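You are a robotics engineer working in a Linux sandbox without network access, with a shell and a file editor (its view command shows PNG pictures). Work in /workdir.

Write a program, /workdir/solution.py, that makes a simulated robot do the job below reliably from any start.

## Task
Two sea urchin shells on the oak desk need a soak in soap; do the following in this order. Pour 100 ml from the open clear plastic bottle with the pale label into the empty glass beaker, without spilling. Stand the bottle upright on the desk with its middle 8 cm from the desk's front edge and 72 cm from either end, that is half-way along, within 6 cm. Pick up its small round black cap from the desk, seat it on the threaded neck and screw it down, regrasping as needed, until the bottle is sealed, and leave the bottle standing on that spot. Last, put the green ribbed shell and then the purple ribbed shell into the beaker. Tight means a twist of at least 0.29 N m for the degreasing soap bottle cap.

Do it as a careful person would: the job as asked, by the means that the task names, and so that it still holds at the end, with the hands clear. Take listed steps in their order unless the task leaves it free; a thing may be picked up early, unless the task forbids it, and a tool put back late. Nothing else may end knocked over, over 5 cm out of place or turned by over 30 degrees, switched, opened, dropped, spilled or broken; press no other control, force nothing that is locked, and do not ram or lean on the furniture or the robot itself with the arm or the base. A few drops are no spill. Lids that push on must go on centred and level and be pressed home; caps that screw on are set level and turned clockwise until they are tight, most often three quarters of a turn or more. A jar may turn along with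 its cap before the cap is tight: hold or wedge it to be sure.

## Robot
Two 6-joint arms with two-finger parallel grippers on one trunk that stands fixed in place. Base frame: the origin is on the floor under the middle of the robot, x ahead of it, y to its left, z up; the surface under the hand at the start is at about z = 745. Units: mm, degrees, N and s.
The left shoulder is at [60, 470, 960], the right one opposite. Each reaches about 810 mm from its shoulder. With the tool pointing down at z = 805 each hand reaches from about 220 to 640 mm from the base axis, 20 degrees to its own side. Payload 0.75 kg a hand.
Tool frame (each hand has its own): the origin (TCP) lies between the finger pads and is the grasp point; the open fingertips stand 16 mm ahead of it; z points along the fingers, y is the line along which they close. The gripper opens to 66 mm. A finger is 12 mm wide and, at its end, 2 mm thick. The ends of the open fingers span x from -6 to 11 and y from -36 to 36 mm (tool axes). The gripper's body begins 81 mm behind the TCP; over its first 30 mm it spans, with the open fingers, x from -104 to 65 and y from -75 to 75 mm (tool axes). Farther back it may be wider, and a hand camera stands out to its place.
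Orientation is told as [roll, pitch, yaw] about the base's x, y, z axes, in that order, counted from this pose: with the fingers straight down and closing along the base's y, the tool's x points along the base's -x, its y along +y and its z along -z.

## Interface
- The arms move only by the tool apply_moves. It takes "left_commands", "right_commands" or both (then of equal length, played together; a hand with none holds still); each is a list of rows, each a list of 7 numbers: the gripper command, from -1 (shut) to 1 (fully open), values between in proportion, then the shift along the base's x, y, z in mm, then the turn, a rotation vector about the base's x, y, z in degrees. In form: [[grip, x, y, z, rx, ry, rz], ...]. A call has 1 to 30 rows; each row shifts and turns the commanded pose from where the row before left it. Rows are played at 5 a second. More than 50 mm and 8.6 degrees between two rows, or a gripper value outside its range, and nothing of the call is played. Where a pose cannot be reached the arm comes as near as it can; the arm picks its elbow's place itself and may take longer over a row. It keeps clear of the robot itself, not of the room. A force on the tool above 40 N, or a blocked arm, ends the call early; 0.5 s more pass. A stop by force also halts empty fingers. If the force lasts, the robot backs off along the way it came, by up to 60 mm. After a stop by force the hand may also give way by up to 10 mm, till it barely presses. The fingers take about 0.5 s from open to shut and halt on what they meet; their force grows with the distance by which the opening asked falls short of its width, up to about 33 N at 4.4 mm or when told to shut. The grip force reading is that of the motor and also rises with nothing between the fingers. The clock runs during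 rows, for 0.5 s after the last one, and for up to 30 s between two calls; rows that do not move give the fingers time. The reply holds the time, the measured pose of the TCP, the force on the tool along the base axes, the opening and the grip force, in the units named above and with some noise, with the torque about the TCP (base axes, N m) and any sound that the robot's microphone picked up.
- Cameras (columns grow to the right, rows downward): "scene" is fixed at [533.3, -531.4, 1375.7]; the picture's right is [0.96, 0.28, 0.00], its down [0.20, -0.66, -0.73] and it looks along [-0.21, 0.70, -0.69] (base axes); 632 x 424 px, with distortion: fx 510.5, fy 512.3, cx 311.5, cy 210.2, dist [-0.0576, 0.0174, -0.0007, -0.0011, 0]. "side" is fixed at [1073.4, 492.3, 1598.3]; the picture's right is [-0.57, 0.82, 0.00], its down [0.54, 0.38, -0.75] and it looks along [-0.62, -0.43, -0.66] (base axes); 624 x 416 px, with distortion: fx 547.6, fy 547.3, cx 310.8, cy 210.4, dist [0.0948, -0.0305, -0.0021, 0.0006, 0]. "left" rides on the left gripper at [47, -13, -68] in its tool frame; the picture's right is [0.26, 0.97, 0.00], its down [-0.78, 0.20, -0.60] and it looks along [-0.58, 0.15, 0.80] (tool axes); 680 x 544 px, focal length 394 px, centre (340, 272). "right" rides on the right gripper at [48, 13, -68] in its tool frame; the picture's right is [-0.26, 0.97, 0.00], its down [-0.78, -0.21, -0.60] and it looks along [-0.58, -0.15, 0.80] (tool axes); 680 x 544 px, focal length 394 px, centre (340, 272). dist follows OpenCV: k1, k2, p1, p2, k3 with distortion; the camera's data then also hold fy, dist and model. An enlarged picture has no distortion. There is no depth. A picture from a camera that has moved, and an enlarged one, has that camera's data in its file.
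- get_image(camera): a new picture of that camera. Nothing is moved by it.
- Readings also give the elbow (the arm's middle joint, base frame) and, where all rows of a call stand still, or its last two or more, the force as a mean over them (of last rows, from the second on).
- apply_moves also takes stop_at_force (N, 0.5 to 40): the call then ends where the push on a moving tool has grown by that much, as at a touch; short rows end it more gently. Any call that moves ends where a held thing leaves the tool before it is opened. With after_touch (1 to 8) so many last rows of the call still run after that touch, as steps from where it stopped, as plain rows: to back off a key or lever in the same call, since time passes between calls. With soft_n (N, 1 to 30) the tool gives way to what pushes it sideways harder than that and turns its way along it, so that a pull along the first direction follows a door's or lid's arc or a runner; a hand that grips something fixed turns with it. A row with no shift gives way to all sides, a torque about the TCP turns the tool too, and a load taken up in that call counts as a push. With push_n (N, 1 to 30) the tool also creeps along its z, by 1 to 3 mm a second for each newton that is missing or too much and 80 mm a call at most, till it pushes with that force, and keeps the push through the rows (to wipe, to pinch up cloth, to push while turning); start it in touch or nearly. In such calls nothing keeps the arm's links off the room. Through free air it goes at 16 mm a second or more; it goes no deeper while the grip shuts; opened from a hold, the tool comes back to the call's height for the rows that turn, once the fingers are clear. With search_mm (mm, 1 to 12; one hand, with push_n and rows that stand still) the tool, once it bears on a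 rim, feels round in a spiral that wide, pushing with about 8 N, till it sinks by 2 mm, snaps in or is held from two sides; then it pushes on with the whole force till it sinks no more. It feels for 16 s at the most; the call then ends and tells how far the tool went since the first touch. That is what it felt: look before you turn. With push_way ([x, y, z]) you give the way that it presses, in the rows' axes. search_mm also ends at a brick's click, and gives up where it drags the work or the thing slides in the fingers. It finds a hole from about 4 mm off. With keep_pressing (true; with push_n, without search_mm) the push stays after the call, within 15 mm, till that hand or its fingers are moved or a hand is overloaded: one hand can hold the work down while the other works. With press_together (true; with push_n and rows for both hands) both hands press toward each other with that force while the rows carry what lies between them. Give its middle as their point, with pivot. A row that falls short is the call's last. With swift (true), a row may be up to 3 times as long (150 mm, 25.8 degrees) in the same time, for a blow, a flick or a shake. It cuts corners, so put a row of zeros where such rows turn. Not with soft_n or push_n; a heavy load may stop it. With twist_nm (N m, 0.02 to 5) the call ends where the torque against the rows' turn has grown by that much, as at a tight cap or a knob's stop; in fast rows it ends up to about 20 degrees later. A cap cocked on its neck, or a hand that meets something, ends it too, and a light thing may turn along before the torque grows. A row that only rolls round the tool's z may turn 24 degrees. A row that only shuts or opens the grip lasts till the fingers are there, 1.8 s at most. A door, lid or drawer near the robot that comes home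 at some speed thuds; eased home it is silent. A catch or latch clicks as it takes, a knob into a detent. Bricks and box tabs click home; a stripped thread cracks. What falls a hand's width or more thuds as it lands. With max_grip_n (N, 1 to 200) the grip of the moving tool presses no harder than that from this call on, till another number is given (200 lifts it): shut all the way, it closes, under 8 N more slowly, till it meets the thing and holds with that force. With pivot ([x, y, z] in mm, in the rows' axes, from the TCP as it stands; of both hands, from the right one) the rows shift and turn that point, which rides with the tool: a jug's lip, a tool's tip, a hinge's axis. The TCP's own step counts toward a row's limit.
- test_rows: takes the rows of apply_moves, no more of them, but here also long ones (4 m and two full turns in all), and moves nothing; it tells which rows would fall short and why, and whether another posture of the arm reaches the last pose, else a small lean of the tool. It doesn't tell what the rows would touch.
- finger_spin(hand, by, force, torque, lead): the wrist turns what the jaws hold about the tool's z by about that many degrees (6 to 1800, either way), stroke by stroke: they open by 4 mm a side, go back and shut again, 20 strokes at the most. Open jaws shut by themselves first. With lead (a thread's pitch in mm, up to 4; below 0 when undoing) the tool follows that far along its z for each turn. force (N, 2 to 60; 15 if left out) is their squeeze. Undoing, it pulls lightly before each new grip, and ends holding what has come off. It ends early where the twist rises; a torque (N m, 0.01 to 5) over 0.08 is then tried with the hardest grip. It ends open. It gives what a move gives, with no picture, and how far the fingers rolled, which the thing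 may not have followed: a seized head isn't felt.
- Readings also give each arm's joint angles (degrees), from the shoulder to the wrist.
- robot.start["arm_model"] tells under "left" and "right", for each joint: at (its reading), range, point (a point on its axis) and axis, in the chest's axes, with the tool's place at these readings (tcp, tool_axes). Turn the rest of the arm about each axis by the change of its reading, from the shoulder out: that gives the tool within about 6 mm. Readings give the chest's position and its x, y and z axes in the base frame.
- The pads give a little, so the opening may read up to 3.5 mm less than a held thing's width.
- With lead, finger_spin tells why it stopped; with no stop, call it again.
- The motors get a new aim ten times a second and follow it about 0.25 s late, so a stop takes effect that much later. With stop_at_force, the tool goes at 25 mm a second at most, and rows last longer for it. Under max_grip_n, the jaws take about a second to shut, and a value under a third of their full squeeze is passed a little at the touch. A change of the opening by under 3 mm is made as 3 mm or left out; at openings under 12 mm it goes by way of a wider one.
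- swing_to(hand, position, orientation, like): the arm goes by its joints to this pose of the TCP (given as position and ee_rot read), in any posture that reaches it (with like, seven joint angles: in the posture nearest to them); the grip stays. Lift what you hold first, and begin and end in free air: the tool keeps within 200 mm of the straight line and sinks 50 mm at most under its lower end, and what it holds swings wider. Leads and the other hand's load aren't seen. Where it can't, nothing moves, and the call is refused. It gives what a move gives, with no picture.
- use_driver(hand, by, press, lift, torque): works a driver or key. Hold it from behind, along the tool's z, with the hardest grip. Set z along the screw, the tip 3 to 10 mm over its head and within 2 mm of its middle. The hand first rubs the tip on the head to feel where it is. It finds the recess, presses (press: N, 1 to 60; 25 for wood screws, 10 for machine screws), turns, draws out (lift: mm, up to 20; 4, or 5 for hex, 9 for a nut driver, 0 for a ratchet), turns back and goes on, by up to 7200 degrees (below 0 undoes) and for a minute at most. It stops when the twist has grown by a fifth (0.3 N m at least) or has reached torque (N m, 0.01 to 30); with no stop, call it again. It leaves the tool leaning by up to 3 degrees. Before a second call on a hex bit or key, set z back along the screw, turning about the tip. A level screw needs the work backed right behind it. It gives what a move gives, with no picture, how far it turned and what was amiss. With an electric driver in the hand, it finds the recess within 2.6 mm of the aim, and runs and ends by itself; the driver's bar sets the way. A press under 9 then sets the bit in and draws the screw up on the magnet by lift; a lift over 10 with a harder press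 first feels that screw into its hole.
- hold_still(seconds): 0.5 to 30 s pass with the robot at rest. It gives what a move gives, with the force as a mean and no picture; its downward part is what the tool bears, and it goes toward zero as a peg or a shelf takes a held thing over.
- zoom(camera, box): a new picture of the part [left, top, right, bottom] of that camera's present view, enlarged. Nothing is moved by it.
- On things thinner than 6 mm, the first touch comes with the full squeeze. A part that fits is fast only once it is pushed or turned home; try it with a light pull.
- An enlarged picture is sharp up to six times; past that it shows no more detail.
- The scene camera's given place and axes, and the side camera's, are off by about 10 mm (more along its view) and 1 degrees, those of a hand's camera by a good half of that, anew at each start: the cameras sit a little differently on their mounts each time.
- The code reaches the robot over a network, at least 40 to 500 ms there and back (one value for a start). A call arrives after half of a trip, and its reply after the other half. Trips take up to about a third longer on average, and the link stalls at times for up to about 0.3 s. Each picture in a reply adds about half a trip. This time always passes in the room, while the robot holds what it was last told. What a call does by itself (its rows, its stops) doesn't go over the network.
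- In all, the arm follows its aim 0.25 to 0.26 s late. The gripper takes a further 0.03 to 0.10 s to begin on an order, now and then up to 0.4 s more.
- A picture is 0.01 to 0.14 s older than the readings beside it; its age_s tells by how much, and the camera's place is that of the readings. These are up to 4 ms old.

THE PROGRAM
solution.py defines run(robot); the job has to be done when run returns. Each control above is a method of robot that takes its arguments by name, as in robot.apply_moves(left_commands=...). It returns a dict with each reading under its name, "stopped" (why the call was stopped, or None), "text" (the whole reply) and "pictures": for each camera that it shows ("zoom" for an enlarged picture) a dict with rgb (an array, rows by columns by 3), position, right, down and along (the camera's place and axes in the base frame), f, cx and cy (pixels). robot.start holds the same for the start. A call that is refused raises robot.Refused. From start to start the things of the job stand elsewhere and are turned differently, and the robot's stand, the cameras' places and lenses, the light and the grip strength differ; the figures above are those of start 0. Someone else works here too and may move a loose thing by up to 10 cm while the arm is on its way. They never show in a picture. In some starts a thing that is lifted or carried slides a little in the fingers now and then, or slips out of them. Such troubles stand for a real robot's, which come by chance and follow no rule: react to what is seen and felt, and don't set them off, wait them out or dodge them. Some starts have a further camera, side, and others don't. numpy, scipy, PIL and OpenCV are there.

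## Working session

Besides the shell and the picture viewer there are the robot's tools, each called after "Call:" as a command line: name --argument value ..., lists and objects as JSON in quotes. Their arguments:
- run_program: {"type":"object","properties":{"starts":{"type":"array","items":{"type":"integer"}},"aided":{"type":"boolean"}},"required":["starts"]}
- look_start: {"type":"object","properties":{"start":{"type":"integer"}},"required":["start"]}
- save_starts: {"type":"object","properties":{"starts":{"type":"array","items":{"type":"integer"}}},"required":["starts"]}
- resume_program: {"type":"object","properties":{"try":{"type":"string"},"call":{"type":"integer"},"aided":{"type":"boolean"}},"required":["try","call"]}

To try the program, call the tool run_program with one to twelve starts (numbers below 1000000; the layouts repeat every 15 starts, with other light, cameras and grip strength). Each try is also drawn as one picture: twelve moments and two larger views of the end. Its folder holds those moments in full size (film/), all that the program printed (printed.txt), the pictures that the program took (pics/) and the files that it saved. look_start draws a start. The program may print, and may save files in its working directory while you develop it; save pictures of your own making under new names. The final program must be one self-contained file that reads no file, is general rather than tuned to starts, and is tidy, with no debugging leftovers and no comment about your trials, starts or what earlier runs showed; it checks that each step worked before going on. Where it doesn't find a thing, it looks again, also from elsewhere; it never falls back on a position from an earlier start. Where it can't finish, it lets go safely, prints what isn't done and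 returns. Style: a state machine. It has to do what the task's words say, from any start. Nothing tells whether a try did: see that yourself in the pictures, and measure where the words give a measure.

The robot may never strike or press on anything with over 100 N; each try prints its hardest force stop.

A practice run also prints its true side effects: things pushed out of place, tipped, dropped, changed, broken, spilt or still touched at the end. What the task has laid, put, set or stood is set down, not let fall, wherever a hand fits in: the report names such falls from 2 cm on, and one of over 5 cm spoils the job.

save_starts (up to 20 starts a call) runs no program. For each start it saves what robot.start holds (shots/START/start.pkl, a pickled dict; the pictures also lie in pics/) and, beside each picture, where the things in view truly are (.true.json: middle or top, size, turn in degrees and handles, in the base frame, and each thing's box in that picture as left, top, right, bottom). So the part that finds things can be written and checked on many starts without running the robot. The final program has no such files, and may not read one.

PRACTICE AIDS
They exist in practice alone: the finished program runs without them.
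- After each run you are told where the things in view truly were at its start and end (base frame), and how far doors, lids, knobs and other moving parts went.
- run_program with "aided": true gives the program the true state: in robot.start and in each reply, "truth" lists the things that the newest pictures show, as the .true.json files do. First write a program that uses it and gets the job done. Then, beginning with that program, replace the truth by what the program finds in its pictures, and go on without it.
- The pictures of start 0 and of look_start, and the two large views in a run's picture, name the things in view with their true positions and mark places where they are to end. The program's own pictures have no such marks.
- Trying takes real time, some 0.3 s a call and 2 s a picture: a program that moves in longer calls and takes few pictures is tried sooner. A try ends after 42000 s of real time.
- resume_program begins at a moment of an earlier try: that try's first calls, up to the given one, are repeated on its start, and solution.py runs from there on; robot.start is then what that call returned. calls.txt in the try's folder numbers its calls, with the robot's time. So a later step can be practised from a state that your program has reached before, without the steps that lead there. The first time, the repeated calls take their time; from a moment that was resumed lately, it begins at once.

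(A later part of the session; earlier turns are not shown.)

```bash
cd /workdir; cat src/p50_sight.py src/p60_world.py
```

```text
# ---------------------------------------------------------------------------
# Finding things
# ---------------------------------------------------------------------------

# Cross-sections of a finger of the open gripper: z, x from and to, y from and to.
FINGER = [(16, -2, 8, 33, 35), (0, -9, 11, 33, 42), (-30, -21, 17, 36, 54),
          (-50, -28, 26, 38, 60), (-66, -21, 19, 38, 60)]


def unhidden(view):
    """Mask of the pixels that the hand's own fingers do not hide."""
    mask = np.ones(view.rgb.shape[:2], np.uint8)
    place, axes = view.arm.kin.forward(view.motor + view.arm.zero)
    corners = np.array([(x, y + view.width / 2.0 - 33.0, z + 1.0) for z, x0, x1, y0, y1 in FINGER
                        for x in (x0 - 1, x1 + 1) for y in (y0 - 1, y1 + 1)])
    for side in (1, -1):
        local = (place + (corners * [1, side, 1]) @ axes.T - view.origin) @ view.axes
        pixels = local[:, :2] / np.maximum(local[:, 2:], 5.0) * view.focal + view.centre
        cv2.fillConvexPoly(mask, cv2.convexHull(pixels.astype(np.int32)), 0)
    return mask > 0


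def tones(view):
    """Log brightness, log red/green and log blue/green; NaN behind the fingers."""
    if view.tones is None:
        logs = np.log(cv2.GaussianBlur(view.rgb.astype(np.float32), (0, 0), 0.7) + 8.0)
        red, green, blue = np.moveaxis(logs, -1, 0)
        view.tones = np.dstack([0.4 * red + 0.45 * green + 0.15 * blue, red - green, blue - green])
        view.tones[~unhidden(view)] = np.nan
    return view.tones


def sampled(image, pixels):
    """The image at these pixels (an array of rows of them); NaN outside it."""
    return cv2.remap(image, pixels.astype(np.float32), None, cv2.INTER_LINEAR,
                     borderValue=(np.nan,) * 4)


def circle(radius, count, axis=UP):
    first = unit(np.cross(axis, heading(30.0) if abs(axis[2]) > 0.7 else UP))
    spokes = heading(np.arange(count) * 360.0 / count)
    return radius * spokes @ np.array([first, np.cross(axis, first), axis])


def darkness(tone):
    return -tone[..., 0]


def blackness(tone):
    return 0.7 * (tone[..., 2] - tone[..., 1] - tone[..., 0])


def greenness(tone):
    return -2.0 * (0.55 * tone[..., 1] + 0.45 * tone[..., 2])


def purpleness(tone):
    return np.minimum(-greenness(tone), 2.0 * tone[..., 2] + 0.2).clip(-0.1)


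class Ring:
    """A thin dark ring, by which a clear thing is found."""

    all_round = 0.3                 # the extra weight of its faintest quarter
    spans = (4.0, 1.2, 0.4)         # how far each round of the fit searches

    def __init__(self, height, radius, gap, fits):
        self.height, self.radius = height, radius
        self.least_fit, self.sure_fit = fits    # under sure_fit, one picture is not enough
        self.radii = (radius - gap, radius, radius + gap)
        self.shade = darkness

    @staticmethod
    def contrast(inner, on, outer):
        return np.tanh((on - np.maximum(inner, outer)).clip(-0.03) / 0.3)

    def probes(self, view, centre, axis, span):
        return [circle(radius, 48, axis) for radius in self.radii]


class Lump:
    """A solid round thing that stands out by its shade. Its profile lists radius and
    height above the middle."""

    all_round = 2.0
    spans = (10.0, 3.5, 1.2, 0.4)

    def __init__(self, height, profile, shade, fits):
        self.height, self.profile, self.shade = height, profile, shade
        self.least_fit, self.sure_fit = fits
        self.radius = max(radius for radius, _ in profile)
        self.radii = (0.0, 0.65 * self.radius, self.radius + 10.0)

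    @staticmethod
    def contrast(inner, on, outer):
        return np.tanh((np.minimum(inner, on) - outer).clip(-0.1) / 0.6)

    def probes(self, view, centre, axis, span):
        """Points just inside and just outside the outline that this view has of it."""
        surface = np.vstack([circle(r, 90, axis) + z * axis for r, z in self.profile])
        outward = circle(1.0, 48, unit(centre - view.origin))
        outline = surface[(unit(centre + surface - view.origin) @ outward.T).argmax(axis=0)]
        gap = max(0.4 * span, np.linalg.norm(centre - view.origin) / view.focal[0])
        return [outline - 2.0 * gap * outward, outline - gap * outward, outline + gap * outward]


def scan(shape, views, low, high, z, step=1.25):
    """The few places, in a level rectangle at height z, where the views show the shape
    best, each with its score."""
    pad = int(shape.radii[-1] / step) + 2
    xs, ys = (np.arange(a - pad * step, b + pad * step, step) for a, b in zip(low, high))
    places = np.dstack([*np.meshgrid(xs, ys, indexing="ij"), np.full((len(xs), len(ys)), z)])
    shifts = [np.round(circle(radius / step, 16)[:, :2]).astype(int) + pad for radius in shape.radii]
    rows, cols = len(xs) - 2 * pad, len(ys) - 2 * pad
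    total, seen = np.zeros((2, 16, rows, cols), np.float32)
    for view in views:
        laid = sampled(shape.shade(tones(view)), view.project(places))
        laid[level_distance(places, view.origin) > 1.7 * (view.origin[2] - z)] = np.nan
        for k, spoke in enumerate(zip(*shifts)):
            score = shape.contrast(*(laid[i:i + rows, j:j + cols] for i, j in spoke))
            known = ~np.isnan(score)
            np.add(total[k], score, out=total[k], where=known)
            seen[k] += known
    spokes = np.sort(total / (seen + 1.0), axis=0)
    score = spokes.mean(axis=0) + shape.all_round * spokes[:4].mean(axis=0)
    peaks = (score == ndimage.maximum_filter(score, 25)) & (score > 0.65 * score.max())
    found = zip(places[pad:-pad, pad:-pad][peaks], score[peaks])
    return sorted(found, key=lambda peak: -peak[1])[:3]


def refine(shape, views, centre, axis=UP, free=LEVEL):
    """Shifts the shape along the free directions until it fits the views best. Gives its
    place, how well it fits (up to 1), and how many whole outlines of it were in sight."""
    steps = np.column_stack(grid(*[np.linspace(-1.0, 1.0, 9)] * len(free))) @ free
    for span in shape.spans:
        trials = centre + span * steps
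        scores = np.hstack([shape.contrast(*(
            shape.shade(sampled(tones(view), view.project(trials[:, None] + probe)))
            for probe in shape.probes(view, centre, axis, span))) for view in views])
        seen = np.sum(~np.isnan(scores), axis=1)
        fit = np.nansum(scores, axis=1) / (seen + 4.0)
        centre = trials[fit.argmax()]
    return centre, fit.max(), seen[fit.argmax()] / 48.0


def shell_profile(radius, height):
    lift = np.radians(np.arange(-60.0, 91.0, 15.0))
    return list(zip(radius * np.cos(lift), height / 2.0 * np.sin(lift)))


SHAPES = {"purple shell": Lump(12.0, shell_profile(21.0, 25.0), purpleness, (0.2, 0.25)),
          "green shell": Lump(11.5, shell_profile(20.0, 24.0), greenness, (0.12, 0.16)),
          "cap": Lump(8.0, [(17.0, -8.0), (17.0, 8.0)], blackness, (0.27, 0.35)),
          "bottle": Ring(142.0, 15.3, 2.6, (0.2, 0.4)),
          "beaker": Ring(94.3, 34.8, 2.8, (0.12, 0.32))}


def warmth_at(view, places):
    """How much like oak these places look; NaN where the robot's plate hides them."""
    warmth = cv2.GaussianBlur(tones(view)[..., 1] - tones(view)[..., 2], (0, 0), 1.0)
    laid = sampled(warmth, view.project(places))
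    drop = view.origin[2] - places[..., 2]
    over = view.origin + (places - view.origin) * ((view.origin[2] - PLATE[1, 2]) / drop)[..., None]
    hidden = ((np.minimum(over[..., 0], places[..., 0]) < PLATE[1, 0] + 15.0)
              & (np.abs(over[..., 1]) < PLATE[1, 1] + 15.0))
    laid[hidden | (level_distance(places, view.origin) > 3.0 * drop)] = np.nan
    return laid


def seen_mean(values):
    """Mean over the views that show a value; near 0 where few do."""
    return np.nansum(values, axis=0) / (np.sum(~np.isnan(values), axis=0) + 0.5)


def front_edge(views, things, z):
    """The strongest straight border of oak in front of the things: a point on it, and
    the direction into the desk."""
    xs, ys = np.arange(0.0, 1100.0, 5.0), np.arange(-800.0, 900.0, 5.0)
    places = np.dstack([*np.meshgrid(xs, ys, indexing="ij"), np.full((len(xs), len(ys)), z)])
    slopes = seen_mean([np.tanh(np.array(np.gradient(warmth_at(v, places))) / 0.08) for v in views])
    steep = np.hypot(*slopes) > 0.1
    lines = []
    for inward in heading(np.arange(-75.0, 75.0, 0.5)):
        nearest = things[np.argmin(things @ inward)]
        bins = np.round((nearest - places[steep]) @ inward / 5.0).astype(int)
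        votes = np.bincount(bins.clip(0, 70), slopes[:, steep].T @ inward[:2], 71)
        best = 1 + votes[1:-1].argmax()
        lines.append((votes[best], nearest - (5.0 * best - 4.0) * inward, inward))
    _, point, inward = max(lines, key=lambda line: line[0])
    return np.r_[point[:2], z], inward


def edge_middle(views, point, inward):
    """The middle of the desk's front edge, and whether an end of it was clearly seen.
    The given point of the edge has oak on both sides of it."""
    along = np.arange(-1600.0, 1600.0, 5.0)
    stations = point + along[:, None] * np.cross(UP, inward)
    places = stations + np.array([10.0, 18.0, 26.0])[:, None, None] * inward
    warmth = np.array([warmth_at(view, places).mean(axis=0) for view in views])
    for arm in {view.arm for view in views}:
        own = np.array([view.arm is arm for view in views])
        warmth[own] -= np.nanmedian(warmth[own][:, np.abs(along) < 400.0])
    oak = seen_mean(np.clip(2.0 + warmth / 0.14, -1.0, 1.0))
    rise = np.tanh((np.roll(warmth, -2, axis=1) - np.roll(warmth, 2, axis=1)) / 0.25)
    half = int(DESK_LENGTH / 10.0)
    ends = np.array([np.roll(seen_mean(rise), half), -np.roll(seen_mean(rise), -half)])
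    fit = np.convolve(oak, np.ones(2 * half + 1), "same") + 30.0 * ends.sum(axis=0)
    best = fit.argmax()
    rival = fit[np.abs(along - along[best]) > 30.0].max()
    log("edge", ends[:, best], fit[best] - rival)
    return stations[best], ends[:, best].max() > 0.55 and fit[best] > rival + 10.0


# ---------------------------------------------------------------------------
# Keeping clear
# ---------------------------------------------------------------------------

# Balls (x, y, z, radius) that cover one open finger and the rest of the hand, tool axes.
FINGER_BALLS = np.array([(3, 35, 12, 5), (1, 38, 0, 9), (7, 42, -17, 10), (-7, 42, -17, 10),
                         (10, 46, -35, 11), (-13, 46, -35, 11), (14, 49, -54, 13),
                         (-17, 49, -54, 13), (8, 49, -70, 14), (-9, 49, -70, 14)], float)
HAND_BALLS = np.array([(-2, y, -93, 26) for y in (-54, -27, 0, 27, 54)]
                      + [(-5, 0, -125, 35), (-7, 0, -160, 35), (0, 0, -200, 42),
                         (-85, 0, -113, 31), (-50, 0, -120, 20)], float)
# Upright cylinders (radius, height) that cover each thing.
SOLIDS = {"bottle": [(30, 115), (24, 132), (17, 162)], "beaker": [(39, 95)], "cap": [(17, 16)],
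          "green shell": [(21, 24)], "purple shell": [(22, 25)]}
PLATE = np.array([(-230, -595, 785), (190, 595, 835)], float)   # the arms stand on it
FLAT_CLUTTER = 18.0         # height of keyboards, mats and papers
WORK_DEPTH = 490.0          # tall office things stand farther from the front edge than this
LEAST_ELBOW = 37.0          # with a straighter arm, friction reads as a large force
UNREACHABLE = -1000.0


@dataclass
class Desk:
    spot: np.ndarray        # where the bottle is to stand
    inward: np.ndarray

    def depth(self, points):
        """How far these points lie behind the front edge."""
        return (points - self.spot) @ self.inward + SPOT_DEPTH

    def point(self, along, depth):
        """The points so far to the left of the desk's middle and behind its front edge."""
        return (self.spot + np.multiply.outer(along, np.cross(UP, self.inward))
                + np.multiply.outer(depth - SPOT_DEPTH, self.inward))


class World:
    """Where things stand, and which poses and paths keep clear of them."""

    def __init__(self, arms):
        self.arms = arms
        self.top = DESK_HEIGHT
        self.desk = None
        self.places = {}    # the middle of the foot of each thing that stands on the desk
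        self.random = np.random.default_rng(0)

    def plausible(self, name, place):
        """Whether the thing can be there: on the desk, and not inside another thing."""
        return ((self.desk is None or 0.0 < self.desk.depth(place) < WORK_DEPTH - 100.0)
                and all(level_distance(place, foot) > 25.0 for other, foot in self.places.items()
                        if other != name))

    def imagined(self, name, foot):
        """The world as it would be with the thing standing at foot."""
        world = copy.copy(self)
        world.places = {**self.places, name: foot}
        return world

    @staticmethod
    def balls(arm, joints, opening=None, load=None):
        """Centres and radii of balls over the arm, and how many of them, at the head of
        the list, belong to its fingers and their load."""
        finger = FINGER_BALLS + [0, (arm.width if opening is None else opening) / 2 - 33, 0, 0]
        load = arm.load if load is None else load
        camera = np.r_[arm.camera + [4.0, 0.0, -9.0], 18.0]
        local = np.vstack([finger, finger * [1, -1, 1, 1], load, HAND_BALLS, camera])
        place, axes, elbow, wrist = (part[..., None, :] for part in arm.kin.chain(joints))
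        share = np.linspace(0.0, 0.85, 6)[:, None]
        centres = np.concatenate([place + local[:, :3] @ flipped(axes[..., 0, :]),
                                  elbow + share * (wrist - elbow),
                                  elbow + 0.6 * share * (arm.kin.shoulder - elbow)], axis=-2)
        return centres, np.r_[local[:, 3], [38.0] * 6, [45.0] * 6], 2 * len(finger) + len(load)

    def gaps(self, centres, radii, ignore=(), crowd=None):
        """How far each ball is from the nearest thing, or ball of the crowd."""
        gap = np.linalg.norm(centres - centres.clip(*PLATE), axis=-1)
        for name, foot in self.places.items():
            if name not in ignore:
                apart = level_distance(centres, foot)
                for radius, height in SOLIDS[name]:
                    out, up = apart - radius, centres[..., 2] - foot[2] - height
                    gap = np.minimum(gap, np.hypot(out.clip(0), up.clip(0)))
        if crowd is not None:
            apart = cdist(np.nan_to_num(centres).reshape(-1, 3), crowd[0].reshape(-1, 3))
            sizes = np.broadcast_to(crowd[1], crowd[0].shape[:-1]).ravel()
            gap = np.minimum(gap, (apart - sizes).min(axis=1).reshape(gap.shape))
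        return gap - radii

    def crowd(self, arm):
        """The balls of the other arm as it stands."""
        other = self.arms[1 - self.arms.index(arm)]
        return self.balls(other, other.joints)

    def room(self, arm, joints, opening=None, load=None, ignore=(), low=False, crowd=None):
        """The least clearance of the arm in each of these postures. With low, the fingers
        and their load may come down to the desk."""
        lowest, highest = arm.kin.limits.T
        fits = np.all((joints > lowest + 2.5) & (joints < highest - 2.5), axis=-1)
        fits &= (joints[..., 2] > LEAST_ELBOW) & (np.abs(joints[..., 0]) < 110.0)
        centres, radii, tips = self.balls(arm, joints[fits], opening, load)
        floor = 2.0 * (centres[..., 2] - radii - self.top - FLAT_CLUTTER)   # known best
        if low:
            floor[..., :tips] = np.inf
        gap = np.minimum(self.gaps(centres, radii, ignore, crowd), floor)
        if self.desk:
            gap = np.minimum(gap, WORK_DEPTH - self.desk.depth(centres) - radii)
        room = np.full(fits.shape, UNREACHABLE)
        room[fits] = gap.min(axis=-1)
        return room

    def route(self, arm, goal, ignore=()):
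        """Postures that lead the arm to goal through free air, or None."""
        crowd = self.crowd(arm)
        ends = np.array([arm.joints, goal])
        room = self.room(arm, ends, ignore=ignore, crowd=crowd)
        if room[1] < 0.0:
            return None
        margin = min(25.0, room.min() - 3.0)
        raised = ends[:, None] - np.outer([5.0, 12.0, 24.0], [0, 1, 0, 0, 0, 0])
        share = self.random.random((80, 1))
        strewn = (raised[0, 2] + share * (raised[1, 2] - raised[0, 2])
                  + self.random.normal(0.0, 1.0, (80, 6)) * [20, 20, 25, 15, 25, 15])
        extra = np.vstack([*raised, arm.home, strewn])
        nodes = np.vstack([ends, extra[self.room(arm, extra, ignore=ignore, crowd=crowd) > margin]])
        lengths = joint_distance(nodes[:, None], nodes) + 5.0
        for _ in range(300):
            total, before = dijkstra(lengths, indices=1, return_predecessors=True)
            if np.isinf(total[0]):
                break
            chain = [0]
            while chain[-1] != 1:
                chain.append(before[chain[-1]])
            for a, b in zip(chain, chain[1:]):
                line = np.linspace(nodes[a], nodes[b], int(lengths[a, b] / 1.5) + 2)[1:]
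                if self.room(arm, line, ignore=ignore, crowd=crowd).min() < margin:
                    lengths[a, b] = lengths[b, a] = np.inf
                    break
            else:
                return nodes[chain[1:]]
        return None

    def vantages(self, arm, target, distances, elevations, ignore=(), crowd=None, breadth=15.0):
        """Free postures from which the arm's camera has a clear sight of target, and the
        camera's place in each. Elevation is the angle by which the sight slopes down."""
        crowd = self.crowd(arm) if crowd is None else crowd
        azimuth, elevation, distance, spin, bend = grid(
            np.arange(-180, 180, 15), elevations, distances, np.arange(-150, 151, 30), (1, -1))
        sight = tool_axes(azimuth, elevation, spin)
        aside = np.cross(unit(BEST_SIGHT - arm.camera), UP)
        axes = sight @ from_rotvec(unit(aside) * np.degrees(np.arcsin(np.linalg.norm(aside))))
        eyes = target - distance[:, None] * sight[..., 2]
        joints = arm.kin.inverse(eyes - axes @ arm.camera, axes, bend)
        keep = ((joints[:, 2] > LEAST_ELBOW + 8.0) & (np.abs(joints[:, 3]) < 100.0)
                & (np.abs(joints[:, 4]) > 12.0) & (eyes[:, 0] > PLATE[1, 0]))
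        joints, eyes = joints[keep], eyes[keep]
        keep = self.room(arm, joints, crowd=crowd) > 30.0
        joints, eyes = joints[keep], eyes[keep]
        short = np.linspace(35.0, np.linalg.norm(target - eyes, axis=1), 14).T     # of the target
        line = target + short[..., None] * unit(eyes - target)[:, None]
        radii = breadth * (1.0 - short / short[:, -1:])
        keep = self.gaps(line, radii, ignore, crowd).min(axis=-1) > 0.0
        return joints[keep], eyes[keep]


def joint_distance(a, b):
    return np.linalg.norm((a - b) * [1.0, 1.0, 0.8, 0.5, 0.5, 0.3], axis=-1)
```

```bash
cd /workdir; cat src/p70_crew.py src/p75_hold.py src/p78_handle.py
```

```text
# ---------------------------------------------------------------------------
# Moving among the things, and keeping track of them
# ---------------------------------------------------------------------------

# The left hand's survey poses (x, y, z, azimuth, dip); the right hand's are their mirror.
SURVEY = [(330, 300, 1090, -30, 105), (330, 120, 1080, 20, 100), (450, 180, 1000, 100, 95),
          (350, 420, 1100, 45, 80), (300, 200, 1000, 0, 60), (330, 30, 980, -30, 80),
          (380, 260, 990, -85, 55), (400, 100, 1040, -90, 95), (470, 170, 1000, -170, 90),
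          (420, 250, 980, -20, 100)]
CLOSE_SIGHTS = (170.0, 220.0, 280.0, 350.0, 430.0), (42.0, 55.0, 70.0, 85.0)    # mm, degrees
FAR_SIGHTS = (330.0, 390.0, 450.0), (55.0, 70.0, 85.0)
WORK_AREA = np.array([(215.0, -460.0), (760.0, 500.0)])


def around(place, reach):
    return place[:2] - reach, place[:2] + reach


class Crew(Rig):
    """Both arms with their knowledge of the desk."""

    def __init__(self, robot):
        super().__init__(robot)
        self.world = World(self.arms)
        self.calibration = Calibration(self.arms)

    def go(self, arm, joints, ignore=(), within=None):
        """Takes the arm to this posture through free air."""
        path = self.world.route(arm, joints, ignore)
        if path is None:
            raise Setback(f"the {arm.name} arm has no free way")
        self.follow(arm, path, rest=3)
        if within:
            self.settle(arm, joints, within)

    def park(self, arm):
        if joint_distance(arm.joints, arm.home) > 5.0:
            self.go(arm, arm.home)

    def glide(self, arm, place, axes=None, speed=12.0, **options):
        """Moves the tool straight to a pose, with no regard to what it may touch."""
        poses = [arm.pose, (place, arm.pose[1] if axes is None else axes)]
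        path = arm.kin.straight(poses, np.sign(arm.joints[4]))
        if np.isnan(path).any():
            raise Setback(f"the {arm.name} arm cannot reach that far")
        return self.follow(arm, path, speed, **options)

    def look_at(self, arm, target, distances, elevations, ignore=(), unlike=(), crowd=None):
        """A picture of target from a near vantage, away from those of the views in unlike."""
        joints, eyes = self.world.vantages(arm, target, distances, elevations, ignore, crowd)
        cost = (joint_distance(joints, arm.joints) + 0.5 * np.linalg.norm(eyes - target, axis=1)
                + 400.0 * (0.8 - unit(eyes - target)[:, 2]).clip(0.0))
        for view in unlike:
            cost += 300.0 * (unit(eyes - target) @ unit(view.origin - target) - 0.6).clip(0.0)
        for choice in joints[np.argsort(cost)[:4]]:
            path = self.world.route(arm, choice)
            if path is not None:
                self.follow(arm, path, rest=4)
                arm.learn()
                return self.look(arm)
        return None

    def nearest_first(self, place):
        return sorted(self.arms, key=lambda arm: level_distance(arm.kin.shoulder, place))

    def calibrate(self):
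        for arm in self.arms:
            self.park(arm)
        for arm in self.arms:
            for x, y, z, azimuth, dip in SURVEY:
                joints = arm.kin.inverse(np.array([x, arm.side * y, z], float),
                                         tool_axes(arm.side * azimuth, dip))
                self.follow(arm, [joints], speed=35.0, rest=4)
                arm.learn()
                self.calibration.add(self.look(arm))
            self.follow(arm, [arm.home], speed=35.0)
        self.calibration.solve()

    def spot(self, name, views, area=WORK_AREA, rising=False):
        """Notes the thing's place if the views show it; with rising, also its height."""
        shape, world = SHAPES[name], self.world
        foot_z = world.places[name][2] if name in world.places else world.top
        best, found = 0.0, None
        for rough, score in scan(shape, views, *area, foot_z + shape.height):
            centre, fit, seen = refine(shape, views, rough, free=np.eye(3) if rising else LEVEL)
            log("spot", name, len(views), centre, "%.2f %.2f %.1f" % (score, fit, seen))
            if (fit > (shape.least_fit if seen > 1.5 else shape.sure_fit) and seen > 0.7
                    and score * fit > best and world.plausible(name, centre)):
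                best, found = score * fit, centre - shape.height * UP
        if found is not None:
            world.places[name] = found
        return found is not None

    def find_things(self):
        """Looks for all things in the survey's pictures."""
        places = self.world.places
        for name in SHAPES:
            if self.spot(name, self.calibration.views, rising=True):
                self.world.top = np.median([foot[2] for foot in places.values()])

    def search(self, name, busy=()):
        """Looks for the thing from higher up: round its last place, then all over the desk."""
        world, desk = self.world, self.world.desk
        last = world.places.get(name)
        tour = [] if last is None else [(last, around(last, 160.0))] * 3
        tour += [(desk.point(along, depth), WORK_AREA) for depth in (200.0, 110.0, 280.0)
                 for along in (40.0, -120.0, 200.0, -280.0)]
        views = []
        for target, area in tour:
            for arm in self.nearest_first(target):
                view = None if arm in busy else self.look_at(arm, target, *FAR_SIGHTS, (name,),
                                                             views[-2:])
                if view:
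                    views.append(view)
                    self.park(arm)
                    if self.spot(name, views[-1:], area) or self.spot(name, views[-3:], area):
                        return
                    break
        raise Setback(f"the {name} was not found")

    def locate(self, name, arm, crowd=None):
        """Measures the thing's place anew with this arm's camera, and gives the picture."""
        shape, places, views = SHAPES[name], self.world.places, []
        foot = places[name]
        centre, area = foot + shape.height * UP, around(foot, 130.0)
        while len(views) < 3:
            view = self.look_at(arm, centre, *CLOSE_SIGHTS, (name,), views, crowd)
            if view is None:
                raise Setback(f"the {arm.name} hand gets no sight of the {name}")
            if np.linalg.norm(view.origin - centre) > 250.0:
                close = self.zoom(view, centre + circle(shape.radius + 30.0, 8))
                if self.spot(name, [close], around(foot, 15.0)):
                    return close
            views.append(view)
            if self.spot(name, [view], area) or (len(views) > 1 and self.spot(name, views, area)):
                if level_distance(places[name], foot) > 20.0:
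                    raise Setback(f"the {name} has been moved")
                return view
        raise Missing(name)

    def find_desk(self):
        """Finds the front edge, then looks along it until an end of it is clear."""
        things = np.array(list(self.world.places.values()))
        views = list(self.calibration.views)
        point, inward = front_edge(views, things, self.world.top)
        self.world.desk = Desk(point + SPOT_DEPTH * inward, inward)
        along = np.cross(UP, inward)
        point = point + along * ((things.mean(axis=0) - point) @ along)
        for out in (750.0, -750.0, 880.0, -880.0, 620.0, -620.0):
            target = point + out * along
            arm = self.nearest_first(target)[0]
            view = self.look_at(arm, target, (430, 520, 610, 700), (42, 50, 60, 75))
            if view:
                views.append(view)
                self.park(arm)
                middle, sure = edge_middle(views, point, inward)
                log("desk", out, middle + SPOT_DEPTH * inward, sure)
                if sure:
                    self.world.desk.spot = middle + SPOT_DEPTH * inward
                    return
        raise Setback("the ends of the desk were not found")


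# ---------------------------------------------------------------------------
# Ways to hold things
# ---------------------------------------------------------------------------

# Balls (height, radius) along the axis of each thing that is carried.
CARRIED = {"bottle": [(20, 32), (50, 32), (80, 32), (104, 30), (128, 21), (148, 18)],
           "cap": [(8, 18)], "green shell": [(12, 20)], "purple shell": [(12, 21)]}
# The squeeze for each thing, and the least and the most that the opening then reads.
GRIPS = {"bottle": (200.0, 46.0, 61.5), "cap": (14.0, 27.0, 37.0),
         "green shell": (6.0, 33.0, 45.0), "purple shell": (6.0, 35.0, 47.0)}
FULL_OPENING = 66.0
APPROACH = 65.0             # the last, straight part of the way to a thing
LIFT = 32.0                 # things are carried this far over the desk where they can be


@dataclass
class Hold:
    """How a thing sits in the fingers."""
    name: str
    upright: np.ndarray     # the tool's axes when it stands upright, at azimuth 0
    foot: np.ndarray        # the middle of its foot, tool axes
    bend: float             # the posture of the wrist

    @classmethod
    def planned(cls, name, dip, height, gripped_at, bend):
        """The thing's axis, at this height, passes through gripped_at (tool axes)."""
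        upright = tool_axes(0.0, dip)
        return cls(name, upright, np.array(gripped_at) - height * (UP @ upright), bend)

    @property
    def axis(self):
        return UP @ self.upright

    @property
    def load(self):
        return np.array([np.r_[self.foot + z * self.axis, r] for z, r in CARRIED[self.name]])

    def pose(self, foot, azimuth):
        """The tool's pose that stands the thing's foot there."""
        axes = axis_turn(2, azimuth) @ self.upright
        return foot - axes @ self.foot, axes

    def point(self, pose, height=0.0):
        """Where the thing's axis is at this height, for this pose of the tool."""
        return pose[0] + pose[1] @ (self.foot + height * self.axis)

    def azimuth(self, axes):
        return bearing((axes @ self.upright.T)[..., 0])


def fingertip_holds(name):
    """Holds of a low thing from above, each with a cost that grows with the hand's slant."""
    return [(Hold.planned(name, dip, SHAPES[name].height, (2.0, 0.0, 11.0), bend),
             (90.0 - dip) / 6.0)
            for dip in (90.0, 82.0, 74.0, 66.0, 58.0, 52.0) for bend in (1.0, -1.0)]


def azimuths_for(arm, place, spread=60.0):
    """Directions in which the hand may point at this place, and how awkward each is."""
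    offsets = np.arange(-spread, spread + 1.0, 5.0)
    return bearing(place - arm.kin.shoulder) + offsets, (offsets / 25.0) ** 2


def way_cost(world, arm, joints, least=6.0, **options):
    """How poor each way (a row of postures) is; infinite if it is blocked or jerky."""
    room = world.room(arm, joints, low=True, **options).min(axis=-1)
    smooth = np.abs(np.diff(joints, axis=-2)).max(axis=(-1, -2)) < 40.0
    stretch = ((62.0 - joints[..., 2].min(axis=-1)).clip(0.0) / 7.0) ** 2
    limp = (15.0 - np.abs(joints[..., 4]).min(axis=-1)).clip(0.0) / 2.0
    cost = ((30.0 - room).clip(0.0) / 6.0) ** 2 + stretch + limp
    return np.where(smooth & (room > least), cost, np.inf)


def approaches(world, arm, hold, foot, **options):
    """Azimuths from which the open hand can reach the thing along its z, and their costs."""
    azimuths, cost = azimuths_for(arm, foot)
    place, axes = hold.pose(foot, azimuths[:, None])
    joints = arm.kin.inverse(place - np.linspace(0.0, APPROACH, 4)[:, None] * axes[..., 2], axes,
                             hold.bend)
    return azimuths, cost + way_cost(world, arm, joints, opening=FULL_OPENING, load=NO_LOAD,
                                     ignore=(hold.name,), **options)


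@dataclass
class Grasp:
    cost: float
    arm: Arm
    hold: Hold
    azimuth: float


def grasp_at(world, arm, hold, foot, extra=0.0, **options):
    """The best way for this arm to have this hold on a thing that stands at foot."""
    azimuths, costs = approaches(world, arm, hold, foot, **options)
    return Grasp(costs.min() + extra, arm, hold, azimuths[costs.argmin()])


def cheapest(ways, what):
    best = min(ways, key=lambda way: way.cost, default=None)
    if best is None or not np.isfinite(best.cost):
        raise Setback(f"there is no way to {what}")
    return best


def carrying_path(world, arm, place, axes):
    """Postures that take the held thing, upright and as low as it can go, to this pose of
    the tool: up, across or round what is in the way, and down."""
    (start, start_axes), hold = arm.pose, arm.hold
    crowd = world.crowd(arm)
    halfway = from_rotvec(to_rotvec(axes @ start_axes.T) / 2.0) @ start_axes
    aside = np.cross(UP, unit((place - start) * [1, 1, 0]))
    lowest = max(start[2], place[2], world.top + LIFT - (axes @ hold.foot)[2])
    best, best_cost = None, np.inf
    for rise, detour in itertools.product((0, 20, 45, 75, 110, 150), (0, 50, -50, 100, -100, 160, -160)):
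        if 0.1 * rise + 0.01 * abs(detour) < best_cost:
            via = (start + place) / 2.0 + detour * aside
            level = [(np.r_[point[:2], lowest + rise], turn)
                     for point, turn in ((start, start_axes), (via, halfway), (place, axes))]
            path = arm.kin.straight([(start, start_axes), *level, (place, axes)], hold.bend)
            room = world.room(arm, path, low=True, crowd=crowd)
            wanted = min(room[0], room[-1], 22.0) - 2.0
            cost = 0.1 * rise + 0.01 * abs(detour) + max(wanted - room.min(), 0.0)
            if (room.min() > max(min(wanted, 8.0), -50.0) and cost < best_cost
                    and np.abs(np.diff(path, axis=0)).max() < 20.0):
                best, best_cost = path, cost
    if best is None:
        raise Setback(f"there is no free way for the {hold.name}")
    return best


# ---------------------------------------------------------------------------
# Picking up and setting down
# ---------------------------------------------------------------------------

class Handler(Crew):

    def confirm(self, name, views, free=LEVEL, foot=None):
        """Checks that the views show the thing about where it is noted; gives its place."""
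        shape = SHAPES[name]
        noted = (self.world.places[name] if foot is None else foot) + shape.height * UP
        centre, fit, seen = refine(shape, views, noted, free=free)
        log("confirm", name, len(views), centre - noted, "%.2f %.1f" % (fit, seen))
        if fit < shape.least_fit or seen < 0.45:
            raise Missing(name)
        return centre - shape.height * UP

    def grasp(self, way):
        """Measures the thing's place, reaches for it and shuts the fingers on it."""
        arm, hold, places = way.arm, way.hold, self.world.places
        self.set_grip(arm, FULL_OPENING)
        afar = self.locate(hold.name, arm)
        place, axes = hold.pose(places[hold.name], way.azimuth)
        self.go(arm, arm.kin.inverse(place - APPROACH * axes[:, 2], axes, hold.bend), within=2.0)
        near = self.look(arm)
        self.confirm(hold.name, [near], near.axes.T[:2])
        if unit(near.origin - place) @ unit(afar.origin - place) < 0.9:
            places[hold.name] = self.confirm(hold.name, [afar, near], np.eye(3))
        else:
            places[hold.name] = self.confirm(hold.name, [near])
        place, axes = hold.pose(places[hold.name], way.azimuth)
        self.ease(arm, place - (45.0 if hold.name == "bottle" else 22.0) * axes[:, 2], axes)
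        self.confirm(hold.name, [self.look(arm)], near.axes.T[:2])
        self.ease(arm, place, axes)
        self.squeeze(arm, hold.name)

    def pick_up(self, way):
        self.grasp(way)
        way.arm.hold = way.hold
        del self.world.places[way.hold.name]
        self.glide(way.arm, way.arm.pose[0] + LIFT * UP, rest=3)
        way.arm.learn()
        self.check_hold(way.arm)

    def ease(self, arm, place, axes, within=1.0):
        """Glides slowly to a pose in free air and settles there."""
        self.glide(arm, place, axes, speed=8.0, rest=2)
        self.settle(arm, arm.solve(place, axes), within)

    def squeeze(self, arm, name, force=None):
        usual, least, most = GRIPS[name]
        self.set_grip(arm, 0.0, force or usual)
        log("squeeze", name, arm.width, self.reply[arm.name + "_gripper_force"])
        if not least < arm.width < most:
            raise Missing(name, "is not between the fingers")

    def check_hold(self, arm):
        if arm.width < GRIPS[arm.hold.name][1]:
            raise Missing(arm.hold.name, "has slipped out of the fingers")

    def carry(self, arm, place, axes, within=1.5):
        path = carrying_path(self.world, arm, place, axes)
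        self.follow(arm, path, speed=20.0, rest=3)
        self.settle(arm, path[-1], within)
        self.check_hold(arm)

    def set_down(self, arm, foot, azimuth):
        """Stands the held thing on the desk and lets go of it."""
        place, axes = arm.hold.pose(foot, azimuth)
        self.carry(arm, place + 15.0 * UP, axes)
        self.glide(arm, place - 3.0 * UP, axes, speed=4.0, rest=2)
        self.let_go(arm)

    def let_go(self, arm):
        """Opens the fingers and draws the hand back, noting the place of what it held."""
        if arm.hold:
            self.world.places[arm.hold.name] = np.r_[arm.hold.point(arm.pose)[:2], self.world.top]
            arm.hold = None
        self.set_grip(arm, FULL_OPENING)
        place, axes = arm.pose
        self.glide(arm, place - APPROACH * axes[:, 2], rest=2)

    def withdraw(self, arm):
        """Takes a hand that holds nothing back and up, out of the way of all things."""
        if joint_distance(arm.joints, arm.home) > 5.0:
            with contextlib.suppress(Setback):
                if arm.hold or arm.pose[0][2] < self.world.top + 200.0:
                    self.let_go(arm)
                    raised = arm.joints - [0.0, 15.0, 0.0, 0.0, 0.0, 0.0]
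                    if self.world.room(arm, raised[None], crowd=self.world.crowd(arm)) > 10.0:
                        self.follow(arm, [raised])
            self.set_grip(arm, FULL_OPENING)
            self.park(arm)
```

```bash
cd /workdir; cat src/p80_pour.py src/p85_cap.py
```

```text
# ---------------------------------------------------------------------------
# Pouring
# ---------------------------------------------------------------------------

BOTTLE_HEIGHT, NECK_RADIUS = 158.0, 13.0
# For each tilt, where the lip goes: how far short of the beaker's axis, how far over its rim.
TILTS = (0.0, 20.0, 40.0, 55.0, 65.0, 75.0, 85.0, 100.0)
LIP_SHORT = (88.0, 66.0, 42.0, 24.0, 14.0, 12.0, 11.0, 9.0)
LIP_OVER = (98.0, 98.0, 89.0, 70.0, 52.0, 33.0, 22.0, 17.0)


def pour_pose(hold, beaker, azimuth, side, tilt):
    """The tool's pose for the bottle tilted to the hand's left (side 1) or right (-1)."""
    tilt = np.asarray(tilt, float)
    frame = axis_turn(2, azimuth)
    axes = frame @ axis_turn(0, -side * tilt) @ hold.upright
    lip = hold.foot + np.array([0.0, side * NECK_RADIUS, BOTTLE_HEIGHT]) @ hold.upright
    short, over = (np.interp(tilt, TILTS, table)[..., None] for table in (LIP_SHORT, LIP_OVER))
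    aim = beaker + (SHAPES["beaker"].height + over) * UP - side * short * frame[..., 1]
    return aim - axes @ lip, axes


@dataclass
class PourWay:
    cost: float
    azimuth: float
    side: float


def pour_ways(world, arm, hold, start):
    """Ways to tilt the bottle, brought from start, over the beaker; the best come first."""
    beaker, ways = world.places["beaker"], []
    azimuths, awkward = azimuths_for(arm, beaker, 50.0)
    for side in (1.0, -1.0):
        places, axes = pour_pose(hold, beaker, azimuths[:, None], side, np.arange(0.0, 105.0, 8.0))
        joints = arm.kin.inverse(places, axes, hold.bend)
        in_sight = 3.0 * side * arm.side        # the bottle had best be beyond the watcher
        cost = awkward + in_sight + 0.02 * level_distance(places[:, 0], start) + np.maximum(
            way_cost(world, arm, joints, 5.0, opening=58.0, load=NO_LOAD, ignore=("bottle",)),
            way_cost(world, arm, joints, 8.0, opening=58.0, load=hold.load,
                     ignore=("bottle", "beaker")))
        ways += [PourWay(*way, side) for way in zip(cost, azimuths) if np.isfinite(way[0])]
    return sorted(ways, key=lambda way: way.cost)


def pouring_holds():
    return [Hold.planned("bottle", dip, 75.0, (0.0, 0.0, -7.0), -1.0) for dip in (16.0, 23.0)]


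class Gauge:
    """Reads the beaker's content from where its walls look unlike those of the empty one.
    The liquid spans from the near edge of its bottom to the far edge of its surface."""

    RADIUS, ML_PER_MM = 32.85, 3.39
    MENISCUS = 0.5                  # the visible span falls short of the depth by this
    HEIGHTS = np.arange(-36.0, 80.0, 0.25)

    def __init__(self, empty, foot):
        self.foot = foot
        self.empty = self.walls(empty)

    def walls(self, view):
        """Log colours on the near and on the far wall, by height and spoke."""
        spokes = heading(bearing(self.foot - view.origin) + np.linspace(-45.0, 45.0, 31))
        rungs = self.foot + self.HEIGHTS[:, None, None] * UP
        logs = np.log(cv2.GaussianBlur(view.rgb.astype(np.float32), (0, 0), 1.2) + 8.0)
        return np.array([sampled(logs, view.project(rungs + way * self.RADIUS * spokes))
                         for way in (-1.0, 1.0)])

    def between(self, low, high):
        return (self.HEIGHTS > low) & (self.HEIGHTS < high)

    @property
    def backdrop(self):
        """How bright it is behind the place where the surface's far edge will be."""
        return np.exp(np.nanmedian(self.empty[1, self.between(22.0, 40.0), :, 0], axis=1)).min()

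    def read(self, view):
        """The content in ml; a puddle that does not yet cover the bottom gives up to 20."""
        walls = self.walls(view)
        change = np.nan_to_num(self.empty - walls)
        change -= np.median(change[:, self.between(55.0, 80.0)], axis=(0, 1, 2))
        near, far = np.abs(change).max(axis=-1)
        if np.median(near[self.between(5.0, 9.0)], axis=1).mean() < 0.35:
            self.empty[1, self.between(8.0, 80.0)] = walls[1, self.between(8.0, 80.0)]
            return 20.0 * np.mean(np.median(far[self.between(-12.0, 3.0)], axis=1) > 0.3)
        bottom = self.border(near[::-1], self.HEIGHTS[::-1], self.between(-6.0, 9.0)[::-1])
        top = self.border(far, self.HEIGHTS, self.between(0.0, 65.0))
        return self.ML_PER_MM * (top - bottom + self.MENISCUS)

    @staticmethod
    def border(change, heights, allowed):
        """The height at which the change ends sharply; shadows end softly."""
        wet = np.minimum(change, 0.6)
        step = ndimage.correlate1d(wet, np.r_[np.ones(7), 0.0, -np.ones(7)] / 7.0, axis=0)
        extent = np.cumsum((np.median(wet, axis=1) - 0.3) * allowed) / 60.0
        return heights[np.where(allowed, np.median(step, axis=1) + extent, -np.inf).argmax()]


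class Pouring:
    """One pour, watched by the other hand's camera.

    The soap clings in the neck until the bottle is tipped some degrees past the tilt at
    which it stops running. So the bottle is tipped slowly until the first gush comes;
    for the rest it is tipped briefly too far and left at the tilt that gives the amount."""

    FIRST_TILT, LAST_TILT = 70.0, 104.0
    ML_PER_DEGREE = 10.5
    CLING = 7.5                     # degrees from where it stops to where it starts anew
    CLOSE_ENOUGH = 5.0

    def __init__(self, crew, arm, way):
        self.crew, self.arm, self.way = crew, arm, way
        self.watcher = crew.other(arm)
        self.beaker = crew.world.places["beaker"]
        self.tilt = self.stops_at = self.content = 0.0
        self.overview = self.gauge = None
        self.reads = []

    def pose(self, tilt):
        return pour_pose(self.arm.hold, self.beaker, self.way.azimuth, self.way.side, tilt)

    def joints(self, tilts):
        return self.arm.kin.inverse(*self.pose(tilts), self.arm.hold.bend)

    def crowd(self):
        """Balls over all that the pouring arm sweeps through."""
        return self.crew.world.balls(self.arm, self.joints(np.arange(0.0, 105.0, 13.0)))

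    def vantages(self):
        """The watcher's postures, the best first: near, low, and with oak behind the beaker."""
        world, target = self.crew.world, self.beaker + 30.0 * UP
        joints, eyes = world.vantages(self.watcher, target, (230, 280, 340, 400, 470),
                                      (15, 20, 26, 33), ("beaker",), self.crowd(), 34.0)
        sights = unit(target - eyes)
        cost = (np.abs(np.degrees(np.arcsin(-sights[:, 2])) - 20.0)
                + 0.06 * np.linalg.norm(target - eyes, axis=1)
                + 25.0 * (sights @ world.desk.inward).clip(0.0)
                + 0.04 * joint_distance(joints, self.watcher.joints))
        return joints[np.argsort(cost)], sights[np.argsort(cost)]

    def watchable(self):
        """Whether the watcher can check the beaker's place from above, then watch it fill."""
        above, _ = self.crew.world.vantages(self.watcher, self.beaker + SHAPES["beaker"].height * UP,
                                            *CLOSE_SIGHTS, ("beaker",), self.crowd())
        return len(above) > 10 and len(self.vantages()[0]) > 10

    def picture(self):
        corners = np.vstack([circle(42.0, 12) + self.beaker + z * UP for z in (-5.0, 90.0)])
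        return self.crew.zoom(self.overview, corners)

    def post_watcher(self):
        """Takes the watcher to where it has a good sight of the beaker's lower half."""
        joints, sights = self.vantages()
        tried = []
        for posture, sight in zip(joints, sights):
            if len(tried) < 3 and all(sight @ other < 0.96 for other in tried):
                tried.append(sight)
                self.crew.go(self.watcher, posture, within=3.0)
                self.overview = self.crew.look(self.watcher)
                view = self.picture(); self.crew.keep("gref", view)
                self.gauge = Gauge(view, self.beaker)
                log("backdrop", self.gauge.backdrop)
                if self.gauge.backdrop > 45.0:
                    return
        if self.gauge is None:
            raise Setback("there is no place from which to watch the beaker")

    def swing(self, tilt):
        count = int(abs(tilt - self.tilt) / 4.0) + 2
        path = self.joints(np.linspace(self.tilt, tilt, count)[1:])
        self.crew.follow(self.arm, path, speed=20.0, rest=3)
        self.tilt = tilt

    def tip(self, *tilts):
        """Plays one row for each tilt."""
        stopped = self.crew.send(self.arm, self.arm.orders_along(self.joints(np.array(tilts))))
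        if stopped:
            raise Setback(f"the pouring arm was stopped: {stopped}")
        self.tilt = tilts[-1]

    def await_calm(self):
        """Reads the beaker's content once nothing more is running into it."""
        for _ in range(12):
            view = self.picture()
            before, self.content = self.content, self.gauge.read(view)
            if self.content > 0: self.crew.keep("g%d" % self.crew.robot.count, view); self.reads.append(round(self.content))
            if abs(self.content - before) < 2.0:
                return
            self.crew.pause(1.0)

    def aim(self):
        """Brings the bottle's mouth over the beaker, checks that the beaker is still there,
        and posts the watcher."""
        crew = self.crew
        crew.carry(self.arm, *self.pose(0.0))
        crew.ring("carried", self.arm)
        crew.locate("beaker", self.watcher, self.crowd())
        seen, crew.world.places["beaker"] = crew.world.places["beaker"], self.beaker
        log("watcher sees", seen - self.beaker)
        if level_distance(seen, self.beaker) > 10.0:
            raise Missing("beaker")
        self.swing(self.FIRST_TILT)
        crew.settle(self.arm, self.joints(self.tilt), 1.0)
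        crew.ring("tilted", self.arm)
        mouth = circle(60.0, 8) + seen + SHAPES["beaker"].height * UP
        view = crew.zoom(crew.look(self.watcher), mouth)
        crew.keep("mouth", view)
        crew.confirm("beaker", [view], foot=seen)
        self.post_watcher()

    def fill(self):
        """Pours until the beaker holds the amount; what it holds is then in content."""
        while self.content < 24.0 and self.tilt < self.LAST_TILT:
            self.tip(self.tilt + 1.0, self.tilt + 1.0)
            self.await_calm()
            self.stops_at = self.tilt
        log("first gush", self.tilt, self.reads); self.reads = []
        if self.content < POUR_ML - 35.0:
            rest = self.stops_at + (POUR_ML - 12.0 - self.content) / self.ML_PER_DEGREE
            self.gush(max(self.stops_at + self.CLING, rest), 3, rest)
        cling = self.CLING - 0.7
        while self.content < POUR_ML - self.CLOSE_ENOUGH and self.stops_at < self.LAST_TILT and cling < 14.0:
            gain = self.gush(self.stops_at + cling, 1, self.stops_at - 2.0)
            cling += 0.7 * (gain < 2.5)

    def gush(self, peak, rows, rest):
        """Tips the bottle to peak for so many rows, then back to rest; gives the gain in ml."""
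        before = self.content
        self.tip((self.tilt + peak) / 2.0, *[peak] * rows, (peak + rest) / 2.0, rest, rest)
        self.await_calm()
        log("tip", "%.1f %.1f %.1f" % (self.stops_at, peak - self.stops_at, rest), rows, self.reads); self.reads = []
        self.stops_at += (self.content - before) / self.ML_PER_DEGREE
        return self.content - before


# ---------------------------------------------------------------------------
# Capping
# ---------------------------------------------------------------------------

def steadying_holds():
    """Level holds of the standing bottle, which leave room over its neck."""
    return [Hold.planned("bottle", dip, height, (0.0, 0.0, -2.0), -1.0)
            for dip, height in ((9.0, 82.0), (15.0, 74.0))]


@dataclass
class CapWay:
    cost: float
    steadying: Grasp        # of the bottle, by the other hand
    hold: Hold              # of the cap
    stroke: np.ndarray      # the azimuths through which the hand turns the cap


def strokes(world, arm, hold, top, crowd):
    """The best stroke (cost, azimuths) by which this hold turns a cap on the bottle."""
    azimuths = bearing(top - arm.kin.shoulder) + np.arange(100.0, -101.0, -10.0)
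    feet = top + np.array([-14.0, 10.0, 35.0])[:, None] * UP
    joints = arm.kin.inverse(*hold.pose(feet, azimuths[:, None]), hold.bend)
    costs = way_cost(world, arm, joints, opening=50.0, load=NO_LOAD, ignore=("bottle", "cap"),
                     crowd=crowd)
    ways = [(costs[first:first + count].max() + 60.0 / (count - 1), azimuths[first:first + count])
            for count in (6, 8, 10, 13) for first in range(len(azimuths) - count + 1)]
    return min(ways, key=lambda way: way[0])


def cap_ways(world, foot):
    """Ways to steady the bottle that stands at foot with one hand and cap it with the other."""
    world = world.imagined("bottle", foot)
    for holder, capper in itertools.permutations(world.arms):
        holds = [(hold, extra + grasp_at(world, capper, hold, world.places["cap"]).cost)
                 for hold, extra in fingertip_holds("cap")]
        holds = sorted((pair for pair in holds if np.isfinite(pair[1])), key=lambda pair: pair[1])
        for steady in steadying_holds():
            azimuths, costs = approaches(world, holder, steady, foot)
            for k in np.argsort(costs)[:9:4]:
                if np.isfinite(costs[k]):
                    joints = holder.kin.inverse(*steady.pose(foot, azimuths[k]), steady.bend)
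                    crowd = world.balls(holder, joints, 56.0, NO_LOAD)
                    for hold, extra in holds[:5]:
                        cost, stroke = strokes(world, capper, hold, foot + BOTTLE_HEIGHT * UP, crowd)
                        yield CapWay(costs[k] + extra + cost,
                                     Grasp(costs[k], holder, steady, azimuths[k]), hold, stroke)


class Capping:
    """Seats the held cap on the bottle, which the other hand steadies, and screws it down."""

    SEATED = -6.0           # a cap that is lower than this has slid over the neck
    FIRM, TIGHT = 0.33, 0.55    # twists as read, which includes some of the wrist's friction
    MOST_TURN = 900.0

    def __init__(self, crew, arm, stroke):
        self.crew, self.arm, self.stroke = crew, arm, stroke
        self.hold = arm.hold
        self.top = crew.world.places["bottle"] + BOTTLE_HEIGHT * UP
        self.cap_height = None      # once it sits on the neck
        self.turned = self.turned_firmly = 0.0

    def pose(self, height, azimuth):
        """The tool's pose with the cap's lower edge this far over the bottle's top."""
        return self.hold.pose(self.top + height * UP, azimuth)

    def joints(self, height, azimuths):
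        return self.arm.kin.inverse(*self.pose(height, np.array(azimuths)), self.hold.bend)

    @property
    def height(self):
        return (self.hold.point(self.arm.pose) - self.top)[2]

    @property
    def twist(self):
        """The torque with which the cap resists being turned."""
        along = self.arm.pose[1][:, 2]
        return self.arm.moment @ along / along[2]

    def measure_cap(self, view, least_fit):
        """Finds how the cap sits in the fingers; tells whether it was seen."""
        shape, (_, axes) = SHAPES["cap"], self.arm.pose
        expected = self.hold.point(self.arm.pose, shape.height)
        centre, fit, seen = refine(shape, [view], expected, axes @ self.hold.axis, axes.T)
        log("cap in hand", (centre - expected) @ axes, "%.2f %.1f" % (fit, seen))
        if fit > least_fit:
            self.hold.foot = self.hold.foot + (centre - expected) @ axes
        return fit > least_fit

    def measure_neck(self, view):
        collar = self.top - (BOTTLE_HEIGHT - SHAPES["bottle"].height) * UP
        centre, fit, seen = refine(SHAPES["bottle"], [view], collar)
        log("neck", centre - collar, "%.2f %.1f" % (fit, seen))
        if fit > 0.15:
            self.top = self.top + centre - collar

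    def report(self, tag):
        arm = self.arm
        log(tag, "t %.0f" % self.crew.reply["t"], self.hold.point(arm.pose) - self.top, "az %.0f" % self.hold.azimuth(arm.pose[1]),
            "w", arm.width, self.crew.reply["stopped"], self.crew.tr("bottle"))

    def seat(self):
        crew, arm, azimuth = self.crew, self.arm, self.stroke[0]
        view = crew.look(arm); crew.keep("caphand", view)
        if not self.measure_cap(view, 0.2):
            raise Missing("cap", "is not seen between the fingers")
        crew.carry(arm, *self.pose(28.0, azimuth))
        view = crew.look(arm); crew.keep("neck", view)
        self.measure_cap(view, 0.3)
        self.measure_neck(view)
        crew.ease(arm, *self.pose(3.0, azimuth), within=0.6)
        self.report("over")
        crew.glide(arm, *self.pose(-13.0, azimuth), speed=2.5, rest=3)
        self.report("seated")
        if self.height > self.SEATED:
            crew.send(arm, arm.order[None], rest=3, push_n=10.0, search_mm=6.0, push_way=[0, 0, -1])
            log(crew.reply["text"][-400:])
            arm.resync()
            self.report("searched")
            if self.height > self.SEATED:
                crew.glide(arm, *self.pose(28.0, azimuth), rest=2)
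                raise Setback("the cap does not slide over the neck")
            self.top[:2] = self.hold.point(arm.pose)[:2]
        arm.hold, self.cap_height = None, self.height

    def regrip(self):
        """Takes hold of the cap on the neck at the start of a stroke."""
        crew, arm = self.crew, self.arm
        crew.set_grip(arm, 52.0)
        if np.linalg.norm(self.hold.point(arm.pose) - self.top) > 25.0:
            crew.go(arm, self.joints(35.0, self.stroke[0]), within=2.0)
            crew.ease(arm, *self.pose(self.cap_height, self.stroke[0]))
        now = self.stroke.mean() + wrapped(self.hold.azimuth(arm.pose[1]) - self.stroke.mean())
        path = self.joints(self.cap_height, np.linspace(now, self.stroke[0], 12))
        crew.follow(arm, path, rest=2)
        crew.settle(arm, path[-1], 1.0)
        crew.squeeze(arm, "cap", 200.0)

    def turn(self):
        """One stroke, pressing lightly; tells whether the cap is tight. If the fingers
        are too weak for TIGHT, they slip on the cap at a twist that is still enough."""
        azimuths, twist, before = np.arange(self.stroke[0] - 5.0, self.stroke[-1] - 1.0, -5.0), 0.0, 0.0
        path = self.joints(self.cap_height - 3.0, azimuths)
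        trace = []
        while len(path) and not (before > 0.2 and twist > self.TIGHT) and self.turned_firmly < 25.0:
            part, path = np.split(path, [1 if twist > 0.2 else 3])
            stopped = self.crew.send(self.arm, self.arm.orders_along(part))
            if stopped:
                raise Setback(f"the turning arm was stopped: {stopped}")
            before, twist = twist, self.twist
            self.turned += 5.0 * len(part)
            self.turned_firmly += 5.0 * (twist > self.FIRM)
            trace.append("%.0f:%.2f" % (self.turned, twist))
        log(*trace); self.report("turned")
        self.cap_height = max(self.height, self.cap_height - 1.3)
        return (before > 0.2 and twist > self.TIGHT) or self.turned_firmly >= 25.0

    def screw(self):
        while self.turned < self.MOST_TURN:
            self.regrip()
            if self.turn():
                self.crew.set_grip(self.arm, 52.0)
                self.crew.keep("tight", self.crew.look(self.arm))
                return
        raise Setback("the cap does not get tight")
```

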